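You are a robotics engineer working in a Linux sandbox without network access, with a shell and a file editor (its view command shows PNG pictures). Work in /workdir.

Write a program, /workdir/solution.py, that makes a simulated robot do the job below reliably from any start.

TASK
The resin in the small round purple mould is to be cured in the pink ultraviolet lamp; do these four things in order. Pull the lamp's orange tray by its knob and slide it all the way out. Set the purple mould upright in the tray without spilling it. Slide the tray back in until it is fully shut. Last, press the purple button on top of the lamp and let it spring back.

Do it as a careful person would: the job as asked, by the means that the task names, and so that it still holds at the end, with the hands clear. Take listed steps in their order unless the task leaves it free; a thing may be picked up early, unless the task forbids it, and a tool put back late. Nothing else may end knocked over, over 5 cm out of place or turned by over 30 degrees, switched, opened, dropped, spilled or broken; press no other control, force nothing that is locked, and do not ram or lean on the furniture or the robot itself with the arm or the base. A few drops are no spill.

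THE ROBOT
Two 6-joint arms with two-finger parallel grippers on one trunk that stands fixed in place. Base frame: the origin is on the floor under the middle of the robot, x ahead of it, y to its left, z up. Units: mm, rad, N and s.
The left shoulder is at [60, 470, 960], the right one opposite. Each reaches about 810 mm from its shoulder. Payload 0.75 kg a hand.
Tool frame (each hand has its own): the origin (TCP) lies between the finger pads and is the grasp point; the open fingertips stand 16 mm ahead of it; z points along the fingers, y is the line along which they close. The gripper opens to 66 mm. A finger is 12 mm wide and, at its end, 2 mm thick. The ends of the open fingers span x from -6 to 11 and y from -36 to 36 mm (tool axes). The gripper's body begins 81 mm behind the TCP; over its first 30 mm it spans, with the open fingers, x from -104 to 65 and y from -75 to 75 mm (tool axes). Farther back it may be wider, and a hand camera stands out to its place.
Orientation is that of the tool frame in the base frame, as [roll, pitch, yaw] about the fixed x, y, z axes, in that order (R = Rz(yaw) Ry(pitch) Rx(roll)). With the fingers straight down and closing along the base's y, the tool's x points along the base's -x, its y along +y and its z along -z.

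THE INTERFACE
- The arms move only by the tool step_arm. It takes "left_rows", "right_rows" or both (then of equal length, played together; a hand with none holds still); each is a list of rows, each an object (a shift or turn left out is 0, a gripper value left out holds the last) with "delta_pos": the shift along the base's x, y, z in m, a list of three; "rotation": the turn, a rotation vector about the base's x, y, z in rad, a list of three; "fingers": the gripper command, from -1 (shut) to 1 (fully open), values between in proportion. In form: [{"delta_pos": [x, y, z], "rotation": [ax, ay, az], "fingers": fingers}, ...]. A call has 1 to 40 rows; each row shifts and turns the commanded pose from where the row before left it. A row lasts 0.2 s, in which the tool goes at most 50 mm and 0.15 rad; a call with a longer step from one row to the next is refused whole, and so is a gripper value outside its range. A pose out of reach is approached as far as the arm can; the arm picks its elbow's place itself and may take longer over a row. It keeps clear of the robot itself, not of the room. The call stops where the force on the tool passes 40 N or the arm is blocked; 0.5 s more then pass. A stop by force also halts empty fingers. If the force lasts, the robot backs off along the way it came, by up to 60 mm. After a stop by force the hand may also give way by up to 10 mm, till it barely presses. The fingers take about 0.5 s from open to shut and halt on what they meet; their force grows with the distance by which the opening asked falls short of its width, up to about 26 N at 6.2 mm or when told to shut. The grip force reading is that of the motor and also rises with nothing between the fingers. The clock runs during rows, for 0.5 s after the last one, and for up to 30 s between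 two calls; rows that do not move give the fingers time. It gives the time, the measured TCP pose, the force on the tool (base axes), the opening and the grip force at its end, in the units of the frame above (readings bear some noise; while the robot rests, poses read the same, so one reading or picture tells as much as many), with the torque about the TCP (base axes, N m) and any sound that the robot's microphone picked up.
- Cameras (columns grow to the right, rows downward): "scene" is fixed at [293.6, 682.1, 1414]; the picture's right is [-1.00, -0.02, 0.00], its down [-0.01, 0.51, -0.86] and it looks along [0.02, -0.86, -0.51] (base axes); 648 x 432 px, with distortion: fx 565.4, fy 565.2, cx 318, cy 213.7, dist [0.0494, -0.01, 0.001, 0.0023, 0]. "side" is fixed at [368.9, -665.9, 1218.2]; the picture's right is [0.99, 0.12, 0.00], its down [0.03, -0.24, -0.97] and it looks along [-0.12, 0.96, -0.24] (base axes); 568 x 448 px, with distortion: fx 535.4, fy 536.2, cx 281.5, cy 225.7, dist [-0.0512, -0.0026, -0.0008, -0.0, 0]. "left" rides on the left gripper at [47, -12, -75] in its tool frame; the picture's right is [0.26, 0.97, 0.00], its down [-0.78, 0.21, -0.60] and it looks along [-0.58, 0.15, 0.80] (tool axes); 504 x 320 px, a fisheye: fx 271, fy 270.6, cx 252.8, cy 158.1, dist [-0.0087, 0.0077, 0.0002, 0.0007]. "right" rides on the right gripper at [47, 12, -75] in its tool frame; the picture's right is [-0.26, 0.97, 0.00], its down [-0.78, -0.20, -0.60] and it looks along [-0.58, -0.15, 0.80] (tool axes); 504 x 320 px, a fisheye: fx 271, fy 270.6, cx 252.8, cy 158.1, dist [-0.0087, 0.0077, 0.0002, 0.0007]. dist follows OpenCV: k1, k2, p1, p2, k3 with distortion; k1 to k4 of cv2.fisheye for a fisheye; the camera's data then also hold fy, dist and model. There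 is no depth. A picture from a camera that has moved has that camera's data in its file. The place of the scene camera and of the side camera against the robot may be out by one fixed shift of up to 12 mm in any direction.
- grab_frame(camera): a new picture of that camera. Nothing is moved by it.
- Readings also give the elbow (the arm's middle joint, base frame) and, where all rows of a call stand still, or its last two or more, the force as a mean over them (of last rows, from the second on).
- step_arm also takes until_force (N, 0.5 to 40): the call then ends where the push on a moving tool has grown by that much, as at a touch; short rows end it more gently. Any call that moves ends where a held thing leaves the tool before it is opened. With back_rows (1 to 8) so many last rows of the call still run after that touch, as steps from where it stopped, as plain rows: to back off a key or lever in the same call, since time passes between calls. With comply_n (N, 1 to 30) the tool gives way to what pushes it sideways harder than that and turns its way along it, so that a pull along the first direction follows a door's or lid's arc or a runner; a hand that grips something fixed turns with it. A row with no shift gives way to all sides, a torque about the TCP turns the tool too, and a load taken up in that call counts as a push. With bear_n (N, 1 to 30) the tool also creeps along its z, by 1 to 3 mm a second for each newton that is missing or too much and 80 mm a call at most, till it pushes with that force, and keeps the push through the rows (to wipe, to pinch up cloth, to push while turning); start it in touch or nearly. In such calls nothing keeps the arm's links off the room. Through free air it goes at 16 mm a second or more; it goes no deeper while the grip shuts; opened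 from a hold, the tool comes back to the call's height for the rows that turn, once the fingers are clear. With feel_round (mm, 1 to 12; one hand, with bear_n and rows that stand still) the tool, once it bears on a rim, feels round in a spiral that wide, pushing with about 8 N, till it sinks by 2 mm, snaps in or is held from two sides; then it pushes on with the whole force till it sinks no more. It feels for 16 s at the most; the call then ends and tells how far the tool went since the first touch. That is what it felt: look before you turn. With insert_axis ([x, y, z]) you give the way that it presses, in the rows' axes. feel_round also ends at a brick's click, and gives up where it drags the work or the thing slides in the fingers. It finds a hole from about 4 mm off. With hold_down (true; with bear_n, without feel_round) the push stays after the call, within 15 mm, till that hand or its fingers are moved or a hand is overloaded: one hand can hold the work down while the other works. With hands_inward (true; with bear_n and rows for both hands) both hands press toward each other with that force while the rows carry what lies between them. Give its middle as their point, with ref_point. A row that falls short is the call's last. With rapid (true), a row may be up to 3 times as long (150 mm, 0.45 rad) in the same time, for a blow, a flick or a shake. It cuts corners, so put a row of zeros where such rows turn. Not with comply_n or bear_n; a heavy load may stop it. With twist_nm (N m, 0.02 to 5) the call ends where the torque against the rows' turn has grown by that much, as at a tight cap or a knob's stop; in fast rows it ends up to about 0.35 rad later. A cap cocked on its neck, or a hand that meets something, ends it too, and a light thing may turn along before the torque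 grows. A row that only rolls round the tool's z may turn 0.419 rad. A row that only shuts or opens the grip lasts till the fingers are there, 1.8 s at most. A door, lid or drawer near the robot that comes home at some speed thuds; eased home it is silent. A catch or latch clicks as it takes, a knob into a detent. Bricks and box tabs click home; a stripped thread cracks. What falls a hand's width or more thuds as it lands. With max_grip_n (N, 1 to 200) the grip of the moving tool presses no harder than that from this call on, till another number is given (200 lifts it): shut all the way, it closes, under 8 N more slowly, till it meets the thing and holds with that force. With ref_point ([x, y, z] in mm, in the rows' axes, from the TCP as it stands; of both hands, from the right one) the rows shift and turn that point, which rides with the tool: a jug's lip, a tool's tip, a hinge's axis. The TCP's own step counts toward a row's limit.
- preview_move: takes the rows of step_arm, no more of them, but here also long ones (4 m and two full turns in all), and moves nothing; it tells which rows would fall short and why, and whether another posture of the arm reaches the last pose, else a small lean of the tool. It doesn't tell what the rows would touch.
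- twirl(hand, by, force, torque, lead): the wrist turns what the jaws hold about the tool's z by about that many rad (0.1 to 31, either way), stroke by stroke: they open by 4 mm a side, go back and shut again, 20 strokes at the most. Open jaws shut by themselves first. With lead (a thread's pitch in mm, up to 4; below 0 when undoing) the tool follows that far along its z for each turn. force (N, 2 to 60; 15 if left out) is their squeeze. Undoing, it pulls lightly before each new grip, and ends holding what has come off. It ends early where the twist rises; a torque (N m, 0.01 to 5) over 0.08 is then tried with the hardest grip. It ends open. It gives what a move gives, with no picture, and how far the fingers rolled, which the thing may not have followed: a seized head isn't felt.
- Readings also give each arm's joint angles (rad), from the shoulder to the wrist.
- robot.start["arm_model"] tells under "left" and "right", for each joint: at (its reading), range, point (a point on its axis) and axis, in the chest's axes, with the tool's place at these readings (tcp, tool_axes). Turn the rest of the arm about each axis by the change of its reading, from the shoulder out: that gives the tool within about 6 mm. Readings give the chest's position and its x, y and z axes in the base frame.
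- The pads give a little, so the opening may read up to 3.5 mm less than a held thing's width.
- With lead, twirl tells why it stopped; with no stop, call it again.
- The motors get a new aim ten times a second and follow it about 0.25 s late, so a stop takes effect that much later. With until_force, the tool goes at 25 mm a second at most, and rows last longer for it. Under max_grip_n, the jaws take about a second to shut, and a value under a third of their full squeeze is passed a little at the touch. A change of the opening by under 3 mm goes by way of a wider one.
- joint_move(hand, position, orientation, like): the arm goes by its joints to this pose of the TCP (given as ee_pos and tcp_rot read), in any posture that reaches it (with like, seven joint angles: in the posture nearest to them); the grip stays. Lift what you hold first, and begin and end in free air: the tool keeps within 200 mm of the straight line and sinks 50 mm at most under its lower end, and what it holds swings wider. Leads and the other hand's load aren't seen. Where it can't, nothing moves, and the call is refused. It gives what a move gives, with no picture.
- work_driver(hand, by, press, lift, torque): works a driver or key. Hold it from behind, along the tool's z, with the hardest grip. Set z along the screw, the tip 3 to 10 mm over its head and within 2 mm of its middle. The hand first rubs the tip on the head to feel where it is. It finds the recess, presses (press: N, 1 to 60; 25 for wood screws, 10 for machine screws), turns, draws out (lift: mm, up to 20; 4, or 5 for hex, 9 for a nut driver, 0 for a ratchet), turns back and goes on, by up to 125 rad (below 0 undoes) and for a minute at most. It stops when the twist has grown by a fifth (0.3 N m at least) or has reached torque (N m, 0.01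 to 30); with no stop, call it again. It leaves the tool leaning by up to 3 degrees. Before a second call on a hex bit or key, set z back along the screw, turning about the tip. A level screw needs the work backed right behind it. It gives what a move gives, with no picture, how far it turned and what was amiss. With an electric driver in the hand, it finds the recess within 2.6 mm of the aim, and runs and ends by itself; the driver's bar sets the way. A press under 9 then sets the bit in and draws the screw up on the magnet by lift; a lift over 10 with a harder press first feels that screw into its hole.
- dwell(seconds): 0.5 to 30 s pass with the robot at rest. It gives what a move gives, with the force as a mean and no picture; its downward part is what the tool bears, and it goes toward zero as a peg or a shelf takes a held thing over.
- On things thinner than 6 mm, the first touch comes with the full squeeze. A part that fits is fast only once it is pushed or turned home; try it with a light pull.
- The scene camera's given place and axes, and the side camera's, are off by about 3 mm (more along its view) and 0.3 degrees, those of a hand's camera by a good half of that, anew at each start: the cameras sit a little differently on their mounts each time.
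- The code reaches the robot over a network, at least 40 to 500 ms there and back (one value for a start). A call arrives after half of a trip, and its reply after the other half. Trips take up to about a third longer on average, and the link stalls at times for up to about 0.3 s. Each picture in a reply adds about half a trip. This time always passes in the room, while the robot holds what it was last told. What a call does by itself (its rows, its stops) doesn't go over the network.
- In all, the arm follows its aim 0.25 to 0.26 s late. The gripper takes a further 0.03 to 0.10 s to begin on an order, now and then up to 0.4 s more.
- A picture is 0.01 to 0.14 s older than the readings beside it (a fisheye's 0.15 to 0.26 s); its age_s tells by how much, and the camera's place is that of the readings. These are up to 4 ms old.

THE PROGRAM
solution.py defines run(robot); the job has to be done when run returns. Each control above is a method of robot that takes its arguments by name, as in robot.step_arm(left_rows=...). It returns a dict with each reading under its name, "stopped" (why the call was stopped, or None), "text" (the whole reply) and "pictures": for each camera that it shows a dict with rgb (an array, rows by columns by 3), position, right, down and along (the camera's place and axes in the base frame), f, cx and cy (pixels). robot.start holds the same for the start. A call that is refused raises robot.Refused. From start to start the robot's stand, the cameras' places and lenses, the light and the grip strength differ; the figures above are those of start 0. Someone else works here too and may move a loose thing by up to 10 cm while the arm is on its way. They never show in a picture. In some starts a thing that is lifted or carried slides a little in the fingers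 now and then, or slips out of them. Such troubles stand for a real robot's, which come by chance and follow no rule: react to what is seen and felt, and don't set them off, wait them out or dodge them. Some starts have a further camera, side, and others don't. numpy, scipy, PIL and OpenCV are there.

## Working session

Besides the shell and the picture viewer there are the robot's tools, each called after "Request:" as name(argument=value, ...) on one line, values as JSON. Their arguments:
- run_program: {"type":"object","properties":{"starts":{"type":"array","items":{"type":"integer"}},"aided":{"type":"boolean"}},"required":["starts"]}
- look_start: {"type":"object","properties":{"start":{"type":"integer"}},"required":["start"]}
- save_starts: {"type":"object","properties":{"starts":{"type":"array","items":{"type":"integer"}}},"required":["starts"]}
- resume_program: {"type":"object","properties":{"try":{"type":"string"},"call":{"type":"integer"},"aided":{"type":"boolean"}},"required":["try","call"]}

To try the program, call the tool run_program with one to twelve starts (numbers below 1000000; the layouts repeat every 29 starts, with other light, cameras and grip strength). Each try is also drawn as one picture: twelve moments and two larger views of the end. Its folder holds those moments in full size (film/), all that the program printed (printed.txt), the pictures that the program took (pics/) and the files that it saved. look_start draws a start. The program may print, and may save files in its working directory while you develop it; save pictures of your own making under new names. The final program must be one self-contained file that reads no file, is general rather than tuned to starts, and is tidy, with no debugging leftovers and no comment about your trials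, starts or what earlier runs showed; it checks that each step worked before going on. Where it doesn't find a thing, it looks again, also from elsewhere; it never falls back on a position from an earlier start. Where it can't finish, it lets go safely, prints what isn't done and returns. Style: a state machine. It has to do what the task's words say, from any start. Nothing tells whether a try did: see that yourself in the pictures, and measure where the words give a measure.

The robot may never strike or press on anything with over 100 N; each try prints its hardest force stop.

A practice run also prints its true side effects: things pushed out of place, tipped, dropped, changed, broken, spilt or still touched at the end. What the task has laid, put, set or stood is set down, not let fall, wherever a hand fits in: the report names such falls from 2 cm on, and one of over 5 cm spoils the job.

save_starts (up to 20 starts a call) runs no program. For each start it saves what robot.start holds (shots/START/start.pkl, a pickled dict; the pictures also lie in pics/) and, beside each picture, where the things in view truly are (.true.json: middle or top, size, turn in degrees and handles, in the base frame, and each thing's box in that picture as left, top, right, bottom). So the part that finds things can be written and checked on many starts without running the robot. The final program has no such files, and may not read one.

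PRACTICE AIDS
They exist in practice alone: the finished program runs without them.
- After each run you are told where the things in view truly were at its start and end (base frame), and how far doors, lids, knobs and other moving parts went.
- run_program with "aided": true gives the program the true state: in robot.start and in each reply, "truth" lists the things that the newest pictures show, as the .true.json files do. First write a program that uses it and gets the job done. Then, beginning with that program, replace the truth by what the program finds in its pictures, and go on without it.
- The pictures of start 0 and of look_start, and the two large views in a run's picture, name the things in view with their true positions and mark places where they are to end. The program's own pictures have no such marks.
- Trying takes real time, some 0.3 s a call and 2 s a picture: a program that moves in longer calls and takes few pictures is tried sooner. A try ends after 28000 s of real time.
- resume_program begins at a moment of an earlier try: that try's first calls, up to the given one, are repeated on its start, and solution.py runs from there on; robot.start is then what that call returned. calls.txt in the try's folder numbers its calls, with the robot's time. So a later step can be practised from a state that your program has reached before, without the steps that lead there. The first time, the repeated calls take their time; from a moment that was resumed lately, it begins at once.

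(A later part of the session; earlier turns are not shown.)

Request:
run_program(starts=[7,8,9,10,11,12,13,14,15,16])

```text
start 7: the program ran to its end; ended at 204 s after 104 calls; force stops 0; side effects: none; picture: runs/009_start7/film.png
truly, at the start (base frame, mm): ultraviolet lamp drawer middle [531.0, 20.0, 884.0], slid to 30.0 (shut 0.0, open 110.0); charm mould middle [405.0, -180.0, 869.0], turned -90.0 degrees; ultraviolet lamp tray top [540.0, 20.0, 876.0], turned -90.0 degrees; ultraviolet lamp key middle [550.0, -40.0, 958.0], slid to -0.0 (shut 0.0, open 3.0); coaster mould middle [405.0, 185.0, 871.0], turned -90.0 degrees; curing cabinet dial middle [451.0, 270.0, 940.0], turned to 0.0 degrees (shut 0.0, open 90.0); ultraviolet lamp middle [590.0, 20.0, 907.0], turned -90.0 degrees; lid middle [410.0, -440.0, 973.0], turned -90.0 degrees; curing cabinet door middle [453.0, 433.0, 974.0], turned to 0.0 degrees (shut 0.0, open 105.0); bottle warmer dial middle [491.0, -362.0, 891.0], turned to 0.0 degrees (shut 0.0, open 90.0); ultraviolet resin bottle middle [410.0, -440.0, 919.0], turned -90.0 degrees; bottle warmer middle [580.0, -300.0, 902.0], turned -90.0 degrees; curing cabinet middle [590.0, 400.0, 970.0], turned -90.0 degrees
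truly, at the end (base frame, mm): ultraviolet lamp drawer middle [562.0, 19.0, 884.0], slid to 0.0 (shut 0.0, open 110.0); charm mould middle [580.0, 7.0, 887.0], turned -89.0 degrees; ultraviolet lamp key middle [552.0, -41.0, 958.0], slid to -0.0 (shut 0.0, open 3.0); lid middle [410.0, -440.0, 973.0], turned -90.0 degrees; curing cabinet door middle [453.0, 433.0, 974.0], turned to 0.0 degrees (shut 0.0, open 105.0); curing cabinet dial middle [451.0, 270.0, 940.0], turned to 0.0 degrees (shut 0.0, open 90.0); ultraviolet resin bottle middle [410.0, -440.0, 919.0], turned -90.0 degrees; coaster mould middle [405.0, 185.0, 871.0], turned -90.0 degrees; bottle warmer dial middle [491.0, -362.0, 891.0], turned to 0.0 degrees (shut 0.0, open 90.0); curing cabinet middle [590.0, 400.0, 970.0], turned -90.0 degrees; bottle warmer middle [580.0, -300.0, 902.0], turned -90.0 degrees
truly, parts that move: ultraviolet lamp drawer slides from 0 (shut) to 110 (open) mm: 30 at the start, -0 to 110 on the way, 0 at the end; ultraviolet lamp key slides from 0 (shut) to 3 (open) mm: -0 at the start, -0 to 3 on the way, -0 at the end; curing cabinet dial turns from 0 (shut) to 90 (open) degrees: 0 at the start, 0 to 0 on the way, 0 at the end; curing cabinet door turns from 0 (shut) to 105 (open) degrees: 0 at the start, 0 to 0 on the way, 0 at the end; bottle warmer dial turns from 0 (shut) to 90 (open) degrees: 0 at the start, 0 to 0 on the way, 0 at the end

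start 8: the program ran to its end; ended at 198 s after 103 calls; force stops 0; side effects: none; picture: runs/009_start8/film.png
truly, at the start (base frame, mm): ultraviolet lamp drawer middle [531.0, 70.0, 884.0], slid to 30.0 (shut 0.0, open 110.0); charm mould middle [405.0, -130.0, 869.0], turned -90.0 degrees; ultraviolet lamp tray top [540.0, 70.0, 876.0], turned -90.0 degrees; ultraviolet lamp key middle [550.0, 10.0, 958.0], slid to -0.0 (shut 0.0, open 3.0); coaster mould middle [405.0, 235.0, 871.0], turned -90.0 degrees; curing cabinet dial middle [451.0, 320.0, 940.0], turned to 0.0 degrees (shut 0.0, open 90.0); lid middle [410.0, -390.0, 973.0], turned -90.0 degrees; bottle warmer dial middle [491.0, -312.0, 891.0], turned to 0.0 degrees (shut 0.0, open 90.0); ultraviolet resin bottle middle [410.0, -390.0, 919.0], turned -90.0 degrees; ultraviolet lamp middle [590.0, 70.0, 907.0], turned -90.0 degrees; bottle warmer middle [580.0, -250.0, 902.0], turned -90.0 degrees; curing cabinet door middle [453.0, 483.0, 974.0], turned to 0.0 degrees (shut 0.0, open 105.0)
truly, at the end (base frame, mm): ultraviolet lamp drawer middle [558.0, 68.0, 884.0], slid to 0.0 (shut 0.0, open 110.0); charm mould middle [582.0, 41.0, 887.0], turned -88.0 degrees; ultraviolet lamp key middle [549.0, 8.0, 958.0], slid to -0.0 (shut 0.0, open 3.0); lid middle [410.0, -390.0, 973.0], turned -90.0 degrees; curing cabinet dial middle [451.0, 320.0, 940.0], turned to 0.0 degrees (shut 0.0, open 90.0); ultraviolet resin bottle middle [410.0, -390.0, 919.0], turned -90.0 degrees; curing cabinet door middle [453.0, 483.0, 974.0], turned to 0.0 degrees (shut 0.0, open 105.0); coaster mould middle [405.0, 235.0, 871.0], turned -90.0 degrees; bottle warmer dial middle [491.0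, -312.0, 891.0], turned to 0.0 degrees (shut 0.0, open 90.0); curing cabinet middle [590.0, 450.0, 970.0], turned -90.0 degrees
truly, parts that move: ultraviolet lamp drawer slides from 0 (shut) to 110 (open) mm: 30 at the start, -0 to 110 on the way, 0 at the end; ultraviolet lamp key slides from 0 (shut) to 3 (open) mm: -0 at the start, -0 to 2.7 on the way, -0 at the end; curing cabinet dial turns from 0 (shut) to 90 (open) degrees: 0 at the start, 0 to 0 on the way, 0 at the end; bottle warmer dial turns from 0 (shut) to 90 (open) degrees: 0 at the start, 0 to 0 on the way, 0 at the end; curing cabinet door turns from 0 (shut) to 105 (open) degrees: 0 at the start, 0 to 0 on the way, 0 at the end

start 9: the program ran to its end; ended at 228 s after 113 calls; force stops 0; side effects: none; picture: runs/009_start9/film.png
truly, at the start (base frame, mm): ultraviolet lamp drawer middle [481.0, 120.0, 884.0], slid to 30.0 (shut 0.0, open 110.0); charm mould middle [355.0, -80.0, 869.0], turned -90.0 degrees; ultraviolet lamp tray top [490.0, 120.0, 876.0], turned -90.0 degrees; ultraviolet lamp key middle [500.0, 60.0, 958.0], slid to -0.0 (shut 0.0, open 3.0); curing cabinet dial middle [401.0, 370.0, 940.0], turned to 0.0 degrees (shut 0.0, open 90.0); coaster mould middle [355.0, 285.0, 871.0], turned -90.0 degrees; lid middle [360.0, -340.0, 973.0], turned -90.0 degrees; ultraviolet lamp middle [540.0, 120.0, 907.0], turned -90.0 degrees; bottle warmer dial middle [441.0, -262.0, 891.0], turned to 0.0 degrees (shut 0.0, open 90.0); ultraviolet resin bottle middle [360.0, -340.0, 919.0], turned -90.0 degrees; bottle warmer middle [530.0, -200.0, 902.0], turned -90.0 degrees; curing cabinet door middle [403.0, 533.0, 974.0], turned to 0.0 degrees (shut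 0.0, open 105.0); curing cabinet middle [540.0, 500.0, 970.0], turned -90.0 degrees
truly, at the end (base frame, mm): ultraviolet lamp drawer middle [397.0, 119.0, 884.0], slid to 110.0 (shut 0.0, open 110.0); charm mould middle [355.0, -80.0, 869.0], turned -90.0 degrees; ultraviolet lamp tray top [407.0, 119.0, 876.0], turned -90.0 degrees; ultraviolet lamp key middle [497.0, 60.0, 958.0], slid to -0.0 (shut 0.0, open 3.0); lid middle [360.0, -340.0, 973.0], turned -90.0 degrees; ultraviolet resin bottle middle [360.0, -340.0, 919.0], turned -90.0 degrees; curing cabinet dial middle [401.0, 370.0, 940.0], turned to 0.0 degrees (shut 0.0, open 90.0); coaster mould middle [355.0, 285.0, 871.0], turned -90.0 degrees; curing cabinet door middle [403.0, 533.0, 974.0], turned to 0.0 degrees (shut 0.0, open 105.0); bottle warmer dial middle [441.0, -262.0, 891.0], turned to 0.0 degrees (shut 0.0, open 90.0); curing cabinet middle [540.0, 500.0, 970.0], turned -90.0 degrees; resin pump middle [597.0, -490.0, 1096.0], slid to -0.0 (shut 0.0, open 30.0); bottle warmer middle [530.0, -200.0, 902.0], turned -90.0 degrees; ultraviolet lamp middle [537.0, 120.0, 907.0], turned -90.0 degrees
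truly, parts that move: ultraviolet lamp drawer slides from 0 (shut) to 110 (open) mm: 30 at the start, 29.7 to 110 on the way, 110 at the end; ultraviolet lamp key slides from 0 (shut) to 3 (open) mm: -0 at the start, -0 to -0 on the way, -0 at the end; curing cabinet dial turns from 0 (shut) to 90 (open) degrees: 0 at the start, 0 to 0 on the way, 0 at the end; bottle warmer dial turns from 0 (shut) to 90 (open) degrees: 0 at the start, 0 to 0 on the way, 0 at the end; curing cabinet door turns from 0 (shut) to 105 (open) degrees: 0 at the start, 0 to 0 on the way, 0 at the end; resin pump slides from 0 (shut) to 30 (open) mm: -0 at the start, -0 to -0 on the way, -0 at the end
PICK: the mould is not where it was
PICK: the mould is not where it was
PICK: the mould is not where it was
PICK: the mould is not where it was
PICK: the mould is not where it was
Not done: set the mould in the tray; shut the tray; press the button

start 10: the program ran to its end; ended at 232 s after 103 calls; force stops 0; side effects: none; picture: runs/009_start10/film.png
truly, at the start (base frame, mm): ultraviolet lamp drawer middle [531.0, 20.0, 884.0], slid to 30.0 (shut 0.0, open 110.0); charm mould middle [405.0, -180.0, 869.0], turned -90.0 degrees; ultraviolet lamp tray top [540.0, 20.0, 876.0], turned -90.0 degrees; ultraviolet lamp key middle [550.0, -40.0, 958.0], slid to -0.0 (shut 0.0, open 3.0); coaster mould middle [405.0, 185.0, 871.0], turned -90.0 degrees; curing cabinet dial middle [451.0, 270.0, 940.0], turned to 0.0 degrees (shut 0.0, open 90.0); lid middle [410.0, -440.0, 973.0], turned -90.0 degrees; ultraviolet lamp middle [590.0, 20.0, 907.0], turned -90.0 degrees; bottle warmer dial middle [491.0, -362.0, 891.0], turned to 0.0 degrees (shut 0.0, open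 90.0); ultraviolet resin bottle middle [410.0, -440.0, 919.0], turned -90.0 degrees; curing cabinet door middle [453.0, 433.0, 974.0], turned to 0.0 degrees (shut 0.0, open 105.0); bottle warmer middle [580.0, -300.0, 902.0], turned -90.0 degrees; curing cabinet middle [590.0, 400.0, 970.0], turned -90.0 degrees
truly, at the end (base frame, mm): ultraviolet lamp drawer middle [563.0, 18.0, 884.0], slid to 0.0 (shut 0.0, open 110.0); charm mould middle [566.0, 4.0, 887.0], turned -90.0 degrees; ultraviolet lamp key middle [553.0, -42.0, 958.0], slid to -0.0 (shut 0.0, open 3.0); lid middle [410.0, -440.0, 973.0], turned -90.0 degrees; curing cabinet door middle [453.0, 433.0, 974.0], turned to 0.0 degrees (shut 0.0, open 105.0); curing cabinet dial middle [451.0, 270.0, 940.0], turned to 0.0 degrees (shut 0.0, open 90.0); ultraviolet resin bottle middle [410.0, -440.0, 919.0], turned -90.0 degrees; bottle warmer dial middle [491.0, -362.0, 891.0], turned to 0.0 degrees (shut 0.0, open 90.0); coaster mould middle [405.0, 185.0, 871.0], turned -90.0 degrees; curing cabinet middle [590.0, 400.0, 970.0], turned -90.0 degrees; bottle warmer middle [580.0, -300.0, 902.0], turned -90.0 degrees
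truly, parts that move: ultraviolet lamp drawer slides from 0 (shut) to 110 (open) mm: 30 at the start, -0 to 110 on the way, 0 at the end; ultraviolet lamp key slides from 0 (shut) to 3 (open) mm: -0 at the start, -0 to 3 on the way, -0 at the end; curing cabinet dial turns from 0 (shut) to 90 (open) degrees: 0 at the start, 0 to 0 on the way, 0 at the end; bottle warmer dial turns from 0 (shut) to 90 (open) degrees: 0 at the start, 0 to 0 on the way, 0 at the end; curing cabinet door turns from 0 (shut) to 105 (open) degrees: 0 at the start, 0 to 0 on the way, 0 at the end

start 11: the program ran to its end; ended at 183 s after 102 calls; force stops 0; side effects: none; picture: runs/009_start11/film.png
truly, at the start (base frame, mm): ultraviolet lamp drawer middle [531.0, 70.0, 884.0], slid to 30.0 (shut 0.0, open 110.0); charm mould middle [405.0, -130.0, 869.0], turned -90.0 degrees; ultraviolet lamp tray top [540.0, 70.0, 876.0], turned -90.0 degrees; ultraviolet lamp key middle [550.0, 10.0, 958.0], slid to -0.0 (shut 0.0, open 3.0); curing cabinet dial middle [451.0, 320.0, 940.0], turned to 0.0 degrees (shut 0.0, open 90.0); coaster mould middle [405.0, 235.0, 871.0], turned -90.0 degrees; lid middle [410.0, -390.0, 973.0], turned -90.0 degrees; bottle warmer dial middle [491.0, -312.0, 891.0], turned to 0.0 degrees (shut 0.0, open 90.0); curing cabinet door middle [453.0, 483.0, 974.0], turned to 0.0 degrees (shut 0.0, open 105.0); ultraviolet lamp middle [590.0, 70.0, 907.0], turned -90.0 degrees; ultraviolet resin bottle middle [410.0, -390.0, 919.0], turned -90.0 degrees; bottle warmer middle [580.0, -250.0, 902.0], turned -90.0 degrees; curing cabinet middle [590.0, 450.0, 970.0], turned -90.0 degrees
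truly, at the end (base frame, mm): ultraviolet lamp drawer middle [560.0, 69.0, 884.0], slid to 0.0 (shut 0.0, open 110.0); charm mould middle [581.0, 33.0, 887.0], turned -91.0 degrees; ultraviolet lamp key middle [550.0, 9.0, 958.0], slid to -0.0 (shut 0.0, open 3.0); lid middle [410.0, -390.0, 973.0], turned -90.0 degrees; curing cabinet dial middle [451.0, 320.0, 940.0], turned to 0.0 degrees (shut 0.0, open 90.0); ultraviolet resin bottle middle [410.0, -390.0, 919.0], turned -90.0 degrees; curing cabinet door middle [453.0, 483.0, 974.0], turned to 0.0 degrees (shut 0.0, open 105.0); coaster mould middle [405.0, 235.0, 871.0], turned -90.0 degrees; bottle warmer dial middle [491.0, -312.0, 891.0], turned to 0.0 degrees (shut 0.0, open 90.0); curing cabinet middle [590.0, 450.0, 970.0], turned -90.0 degrees; bottle warmer middle [580.0, -250.0, 902.0], turned -90.0 degrees
truly, parts that move: ultraviolet lamp drawer slides from 0 (shut) to 110 (open) mm: 30 at the start, -0 to 110 on the way, 0 at the end; ultraviolet lamp key slides from 0 (shut) to 3 (open) mm: -0 at the start, -0 to 3 on the way, -0 at the end; curing cabinet dial turns from 0 (shut) to 90 (open) degrees: 0 at the start, 0 to 0 on the way, 0 at the end; bottle warmer dial turns from 0 (shut) to 90 (open) degrees: 0 at the start, 0 to 0 on the way, 0 at the end; curing cabinet door turns from 0 (shut) to 105 (open) degrees: 0 at the start, 0 to 0 on the way, 0 at the end

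start 12: the program ran to its end; ended at 171 s after 102 calls; force stops 0; side effects: none; picture: runs/009_start12/film.png
truly, at the start (base frame, mm): ultraviolet lamp drawer middle [481.0, 120.0, 884.0], slid to 30.0 (shut 0.0, open 110.0); charm mould middle [355.0, -80.0, 869.0], turned -90.0 degrees; ultraviolet lamp tray top [490.0, 120.0, 876.0], turned -90.0 degrees; ultraviolet lamp key middle [500.0, 60.0, 958.0], slid to -0.0 (shut 0.0, open 3.0); curing cabinet dial middle [401.0, 370.0, 940.0], turned to 0.0 degrees (shut 0.0, open 90.0); coaster mould middle [355.0, 285.0, 871.0], turned -90.0 degrees; lid middle [360.0, -340.0, 973.0], turned -90.0 degrees; ultraviolet lamp middle [540.0, 120.0, 907.0], turned -90.0 degrees; bottle warmer dial middle [441.0, -262.0, 891.0], turned to 0.0 degrees (shut 0.0, open 90.0); ultraviolet resin bottle middle [360.0, -340.0, 919.0], turned -90.0 degrees; bottle warmer middle [530.0, -200.0, 902.0], turned -90.0 degrees; curing cabinet door middle [403.0, 533.0, 974.0], turned to 0.0 degrees (shut 0.0, open 105.0); curing cabinet middle [540.0, 500.0, 970.0], turned -90.0 degrees
truly, at the end (base frame, mm): ultraviolet lamp drawer middle [511.0, 119.0, 884.0], slid to 0.0 (shut 0.0, open 110.0); charm mould middle [521.0, 109.0, 887.0], turned -90.0 degrees; ultraviolet lamp key middle [501.0, 59.0, 958.0], slid to -0.0 (shut 0.0, open 3.0); lid middle [360.0, -340.0, 973.0], turned -90.0 degrees; curing cabinet dial middle [401.0, 370.0, 940.0], turned to 0.0 degrees (shut 0.0, open 90.0); ultraviolet resin bottle middle [360.0, -340.0, 919.0], turned -90.0 degrees; coaster mould middle [355.0, 285.0, 871.0], turned -90.0 degrees; curing cabinet door middle [403.0, 533.0, 974.0], turned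 to 0.0 degrees (shut 0.0, open 105.0); bottle warmer dial middle [441.0, -262.0, 891.0], turned to 0.0 degrees (shut 0.0, open 90.0); curing cabinet middle [540.0, 500.0, 970.0], turned -90.0 degrees; resin pump middle [597.0, -490.0, 1096.0], slid to -0.0 (shut 0.0, open 30.0); bottle warmer middle [530.0, -200.0, 902.0], turned -90.0 degrees; ultraviolet lamp middle [540.0, 119.0, 907.0], turned -90.0 degrees
truly, parts that move: ultraviolet lamp drawer slides from 0 (shut) to 110 (open) mm: 30 at the start, -0 to 110 on the way, 0 at the end; ultraviolet lamp key slides from 0 (shut) to 3 (open) mm: -0 at the start, -0 to 3 on the way, -0 at the end; curing cabinet dial turns from 0 (shut) to 90 (open) degrees: 0 at the start, 0 to 0 on the way, 0 at the end; bottle warmer dial turns from 0 (shut) to 90 (open) degrees: 0 at the start, 0 to 0 on the way, 0 at the end; curing cabinet door turns from 0 (shut) to 105 (open) degrees: 0 at the start, 0 to 0 on the way, 0 at the end; resin pump slides from 0 (shut) to 30 (open) mm: -0 at the start, -0 to -0 on the way, -0 at the end

start 13: the program ran to its end; ended at 350 s after 196 calls; force stops 0; side effects: none; picture: runs/009_start13/film.png
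truly, at the start (base frame, mm): ultraviolet lamp drawer middle [531.0, 20.0, 884.0], slid to 30.0 (shut 0.0, open 110.0); charm mould middle [405.0, -180.0, 869.0], turned -90.0 degrees; ultraviolet lamp tray top [540.0, 20.0, 876.0], turned -90.0 degrees; ultraviolet lamp key middle [550.0, -40.0, 958.0], slid to -0.0 (shut 0.0, open 3.0); coaster mould middle [405.0, 185.0, 871.0], turned -90.0 degrees; curing cabinet dial middle [451.0, 270.0, 940.0], turned to 0.0 degrees (shut 0.0, open 90.0); lid middle [410.0, -440.0, 973.0], turned -90.0 degrees; bottle warmer dial middle [491.0, -362.0, 891.0], turned to 0.0 degrees (shut 0.0, open 90.0); ultraviolet resin bottle middle [410.0, -440.0, 919.0], turned -90.0 degrees; bottle warmer middle [580.0, -300.0, 902.0], turned -90.0 degrees; ultraviolet lamp middle [590.0, 20.0, 907.0], turned -90.0 degrees; curing cabinet door middle [453.0, 433.0, 974.0], turned to 0.0 degrees (shut 0.0, open 105.0); curing cabinet middle [590.0, 400.0, 970.0], turned -90.0 degrees
truly, at the end (base frame, mm): ultraviolet lamp drawer middle [562.0, 21.0, 884.0], slid to 0.0 (shut 0.0, open 110.0); charm mould middle [581.0, 16.0, 887.0], turned -96.0 degrees; ultraviolet lamp key middle [551.0, -39.0, 958.0], slid to -0.0 (shut 0.0, open 3.0); lid middle [410.0, -440.0, 973.0], turned -90.0 degrees; curing cabinet door middle [453.0, 433.0, 974.0], turned to 0.0 degrees (shut 0.0, open 105.0); curing cabinet dial middle [451.0, 270.0, 940.0], turned to 0.0 degrees (shut 0.0, open 90.0); ultraviolet resin bottle middle [410.0, -440.0, 919.0], turned -90.0 degrees; coaster mould middle [405.0, 185.0, 871.0], turned -90.0 degrees; bottle warmer dial middle [491.0, -362.0, 891.0], turned to 0.0 degrees (shut 0.0, open 90.0); curing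 cabinet middle [590.0, 400.0, 970.0], turned -90.0 degrees; bottle warmer middle [580.0, -300.0, 902.0], turned -90.0 degrees
truly, parts that move: ultraviolet lamp drawer slides from 0 (shut) to 110 (open) mm: 30 at the start, -0 to 110 on the way, 0 at the end; ultraviolet lamp key slides from 0 (shut) to 3 (open) mm: -0 at the start, -0 to 1.6 on the way, -0 at the end; curing cabinet dial turns from 0 (shut) to 90 (open) degrees: 0 at the start, 0 to 0 on the way, 0 at the end; bottle warmer dial turns from 0 (shut) to 90 (open) degrees: 0 at the start, 0 to 0 on the way, 0 at the end; curing cabinet door turns from 0 (shut) to 105 (open) degrees: 0 at the start, 0 to 0 on the way, 0 at the end
PICK: the mould is not where it was
PICK: the mould is not where it was
PICK: the mould is not where it was
PRESS: the button did not click

start 14: the program ran to its end; ended at 273 s after 195 calls; force stops 1, the hardest at 40 N; side effects: none; picture: runs/009_start14/film.png
truly, at the start (base frame, mm): ultraviolet lamp drawer middle [531.0, 70.0, 884.0], slid to 30.0 (shut 0.0, open 110.0); charm mould middle [405.0, -130.0, 869.0], turned -90.0 degrees; ultraviolet lamp tray top [540.0, 70.0, 876.0], turned -90.0 degrees; ultraviolet lamp key middle [550.0, 10.0, 958.0], slid to -0.0 (shut 0.0, open 3.0); coaster mould middle [405.0, 235.0, 871.0], turned -90.0 degrees; curing cabinet dial middle [451.0, 320.0, 940.0], turned to 0.0 degrees (shut 0.0, open 90.0); lid middle [410.0, -390.0, 973.0], turned -90.0 degrees; bottle warmer dial middle [491.0, -312.0, 891.0], turned to 0.0 degrees (shut 0.0, open 90.0); ultraviolet resin bottle middle [410.0, -390.0, 919.0], turned -90.0 degrees; bottle warmer middle [580.0, -250.0, 902.0], turned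 -90.0 degrees; ultraviolet lamp middle [590.0, 70.0, 907.0], turned -90.0 degrees; curing cabinet door middle [453.0, 483.0, 974.0], turned to 0.0 degrees (shut 0.0, open 105.0)
truly, at the end (base frame, mm): ultraviolet lamp drawer middle [558.0, 67.0, 884.0], slid to -0.0 (shut 0.0, open 110.0); charm mould middle [575.0, 51.0, 887.0], turned -86.0 degrees; ultraviolet lamp key middle [550.0, 7.0, 958.0], slid to -0.0 (shut 0.0, open 3.0); curing cabinet dial middle [451.0, 320.0, 940.0], turned to 0.0 degrees (shut 0.0, open 90.0); lid middle [410.0, -390.0, 973.0], turned -90.0 degrees; curing cabinet door middle [453.0, 483.0, 974.0], turned to 0.0 degrees (shut 0.0, open 105.0); bottle warmer dial middle [491.0, -312.0, 891.0], turned to 0.0 degrees (shut 0.0, open 90.0); bottle warmer middle [580.0, -250.0, 902.0], turned -90.0 degrees; coaster mould middle [405.0, 235.0, 871.0], turned -90.0 degrees; ultraviolet resin bottle middle [410.0, -390.0, 919.0], turned -90.0 degrees; ultraviolet lamp middle [588.0, 68.0, 907.0], turned -88.0 degrees; curing cabinet middle [590.0, 450.0, 970.0], turned -90.0 degrees
truly, parts that move: ultraviolet lamp drawer slides from 0 (shut) to 110 (open) mm: 30 at the start, -0 to 110 on the way, -0 at the end; ultraviolet lamp key slides from 0 (shut) to 3 (open) mm: -0 at the start, -0 to -0 on the way, -0 at the end; curing cabinet dial turns from 0 (shut) to 90 (open) degrees: 0 at the start, 0 to 0 on the way, 0 at the end; bottle warmer dial turns from 0 (shut) to 90 (open) degrees: 0 at the start, 0 to 0 on the way, 0 at the end; curing cabinet door turns from 0 (shut) to 105 (open) degrees: 0 at the start, 0 to 0 on the way, 0 at the end
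SHUT_TRAY: the fingers shut to 0 mm, not on the knob
SURVEY: the right arm was stopped in row 25 (right hand): the arm was blocked; the commanded pose is now the measured one
SHUT_TRAY: the left hand does not see the lamp
PRESS: the button did not click
ry: _run(_Rec(robot))
         ~~~~^^^^^^^^^^^^^
  File "solution.py", line 903, in run
    Job(robot).run()
    ~~~~~~~~~~~~~~^^
  File "solution.py", line 660, in run
    self.let_go()
    ~~~~~~~~~~~^^
  File "solution.py", line 899, in let_go
    self.park(arm)
    ~~~~~~~~~^^^^^
  File "solution.py", line 816, in park
    arm.go(self.home(arm), attitude(0, 10, arm.flipped))
    ~~~~~~^^^^^^^^^^^^^^^^^^^^^^^^^^^^^^^^^^^^^^^^^^^^^^
  File "solution.py", line 459, in go
    self.step(position - self.position, rotation * (np.linalg.norm(rotation) > 1.5), speed)
    ~~~~~~~~~^^^^^^^^^^^^^^^^^^^^^^^^^^^^^^^^^^^^^^^^^^^^^^^^^^^^^^^^^^^^^^^^^^^^^^^^^^^^^^
  File "solution.py", line 452, in step
    raise Trouble(f"the {self.name} arm was {reply['stopped']}")
<run_path>.Trouble: the right arm was stopped in row 16 (right hand): the arm was blocked; the commanded pose is now the measured one

start 15: the program ran to its end; ended at 272 s after 149 calls; force stops 5, the hardest at 40 N; side effects: none; picture: runs/009_start15/film.png
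truly, at the start (base frame, mm): ultraviolet lamp drawer middle [481.0, 120.0, 884.0], slid to 30.0 (shut 0.0, open 110.0); charm mould middle [355.0, -80.0, 869.0], turned -90.0 degrees; ultraviolet lamp tray top [490.0, 120.0, 876.0], turned -90.0 degrees; ultraviolet lamp key middle [500.0, 60.0, 958.0], slid to -0.0 (shut 0.0, open 3.0); curing cabinet dial middle [401.0, 370.0, 940.0], turned to 0.0 degrees (shut 0.0, open 90.0); coaster mould middle [355.0, 285.0, 871.0], turned -90.0 degrees; lid middle [360.0, -340.0, 973.0], turned -90.0 degrees; ultraviolet lamp middle [540.0, 120.0, 907.0], turned -90.0 degrees; bottle warmer dial middle [441.0, -262.0, 891.0], turned to 0.0 degrees (shut 0.0, open 90.0); ultraviolet resin bottle middle [360.0, -340.0, 919.0], turned -90.0 degrees; bottle warmer middle [530.0, -200.0, 902.0], turned -90.0 degrees; curing cabinet door middle [403.0, 533.0, 974.0], turned to 0.0 degrees (shut 0.0, open 105.0); curing cabinet middle [540.0, 500.0, 970.0], turned -90.0 degrees
truly, at the end (base frame, mm): ultraviolet lamp drawer middle [400.0, 120.0, 884.0], slid to 110.0 (shut 0.0, open 110.0); charm mould middle [416.0, -46.0, 869.0], turned -89.0 degrees; ultraviolet lamp tray top [409.0, 120.0, 876.0], turned -90.0 degrees; ultraviolet lamp key middle [499.0, 60.0, 958.0], slid to -0.0 (shut 0.0, open 3.0); lid middle [360.0, -340.0, 973.0], turned -90.0 degrees; ultraviolet resin bottle middle [360.0, -340.0, 919.0], turned -90.0 degrees; curing cabinet dial middle [401.0, 370.0, 940.0], turned to 0.0 degrees (shut 0.0, open 90.0); coaster mould middle [355.0, 285.0, 871.0], turned -90.0 degrees; curing cabinet door middle [403.0, 533.0, 974.0], turned to 0.0 degrees (shut 0.0, open 105.0); bottle warmer dial middle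 [441.0, -262.0, 891.0], turned to 0.0 degrees (shut 0.0, open 90.0); curing cabinet middle [540.0, 500.0, 970.0], turned -90.0 degrees; bottle warmer middle [530.0, -200.0, 902.0], turned -90.0 degrees; resin pump middle [597.0, -490.0, 1096.0], slid to -0.0 (shut 0.0, open 30.0); ultraviolet lamp middle [539.0, 120.0, 907.0], turned -90.0 degrees
truly, parts that move: ultraviolet lamp drawer slides from 0 (shut) to 110 (open) mm: 30 at the start, 29.9 to 110 on the way, 110 at the end; ultraviolet lamp key slides from 0 (shut) to 3 (open) mm: -0 at the start, -0 to -0 on the way, -0 at the end; curing cabinet dial turns from 0 (shut) to 90 (open) degrees: 0 at the start, 0 to 0 on the way, 0 at the end; bottle warmer dial turns from 0 (shut) to 90 (open) degrees: 0 at the start, 0 to 0 on the way, 0 at the end; curing cabinet door turns from 0 (shut) to 105 (open) degrees: 0 at the start, 0 to 0 on the way, 0 at the end; resin pump slides from 0 (shut) to 30 (open) mm: -0 at the start, -0 to -0 on the way, -0 at the end
CARRY: the left arm was stopped in row 5 (left hand): the force on the tool passed its limit at 40 N (the readings are from after the stop); the commanded pose is now the measured one
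CARRY: the left arm was stopped in row 4 (left hand): the force on the tool passed its limit at 40 N (the readings are from after the stop); the commanded pose is now the measured one
CARRY: the left arm was stopped in row 5 (left hand): the force on the tool passed its limit at 40 N (the readings are from after the stop); the commanded pose is now the measured one
CARRY: the left arm was stopped in row 2 (left hand): the force on the tool passed its limit at 40 N (the readings are from after the stop); the commanded pose is now the measured one
PICK: the left arm was stopped in row 4 (left hand): the force on the tool passed its limit at 40 N (the readings are from after the stop); the commanded pose is now the measured one
Not done: set the mould in the tray; shut the tray; press the button

start 16: the program ran to its end; ended at 188 s after 101 calls; force stops 0; side effects: none; picture: runs/009_start16/film.png
truly, at the start (base frame, mm): ultraviolet lamp drawer middle [531.0, 20.0, 884.0], slid to 30.0 (shut 0.0, open 110.0); charm mould middle [405.0, -180.0, 869.0], turned -90.0 degrees; ultraviolet lamp tray top [540.0, 20.0, 876.0], turned -90.0 degrees; ultraviolet lamp key middle [550.0, -40.0, 958.0], slid to -0.0 (shut 0.0, open 3.0); coaster mould middle [405.0, 185.0, 871.0], turned -90.0 degrees; lid middle [410.0, -440.0, 973.0], turned -90.0 degrees; curing cabinet dial middle [451.0, 270.0, 940.0], turned to 0.0 degrees (shut 0.0, open 90.0); bottle warmer dial middle [491.0, -362.0, 891.0], turned to 0.0 degrees (shut 0.0, open 90.0); ultraviolet resin bottle middle [410.0, -440.0, 919.0], turned -90.0 degrees; bottle warmer middle [580.0, -300.0, 902.0], turned -90.0 degrees; ultraviolet lamp middle [590.0, 20.0, 907.0], turned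 -90.0 degrees; curing cabinet door middle [453.0, 433.0, 974.0], turned to 0.0 degrees (shut 0.0, open 105.0)
truly, at the end (base frame, mm): ultraviolet lamp drawer middle [560.0, 18.0, 884.0], slid to 0.0 (shut 0.0, open 110.0); charm mould middle [568.0, 3.0, 887.0], turned -95.0 degrees; ultraviolet lamp tray top [570.0, 18.0, 876.0], turned -89.0 degrees; ultraviolet lamp key middle [551.0, -42.0, 958.0], slid to -0.0 (shut 0.0, open 3.0); lid middle [410.0, -440.0, 973.0], turned -90.0 degrees; curing cabinet door middle [453.0, 433.0, 974.0], turned to 0.0 degrees (shut 0.0, open 105.0); curing cabinet dial middle [451.0, 270.0, 940.0], turned to 0.0 degrees (shut 0.0, open 90.0); ultraviolet resin bottle middle [410.0, -440.0, 919.0], turned -90.0 degrees; coaster mould middle [405.0, 185.0, 871.0], turned -90.0 degrees; bottle warmer dial middle [491.0, -362.0, 891.0], turned to 0.0 degrees (shut 0.0, open 90.0); curing cabinet middle [590.0, 400.0, 970.0], turned -90.0 degrees; bottle warmer middle [580.0, -300.0, 902.0], turned -90.0 degrees
truly, parts that move: ultraviolet lamp drawer slides from 0 (shut) to 110 (open) mm: 30 at the start, -0 to 110 on the way, 0 at the end; ultraviolet lamp key slides from 0 (shut) to 3 (open) mm: -0 at the start, -0 to 3 on the way, -0 at the end; curing cabinet dial turns from 0 (shut) to 90 (open) degrees: 0 at the start, 0 to 0 on the way, 0 at the end; bottle warmer dial turns from 0 (shut) to 90 (open) degrees: 0 at the start, 0 to 0 on the way, 0 at the end; curing cabinet door turns from 0 (shut) to 105 (open) degrees: 0 at the start, 0 to 0 on the way, 0 at the end
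```

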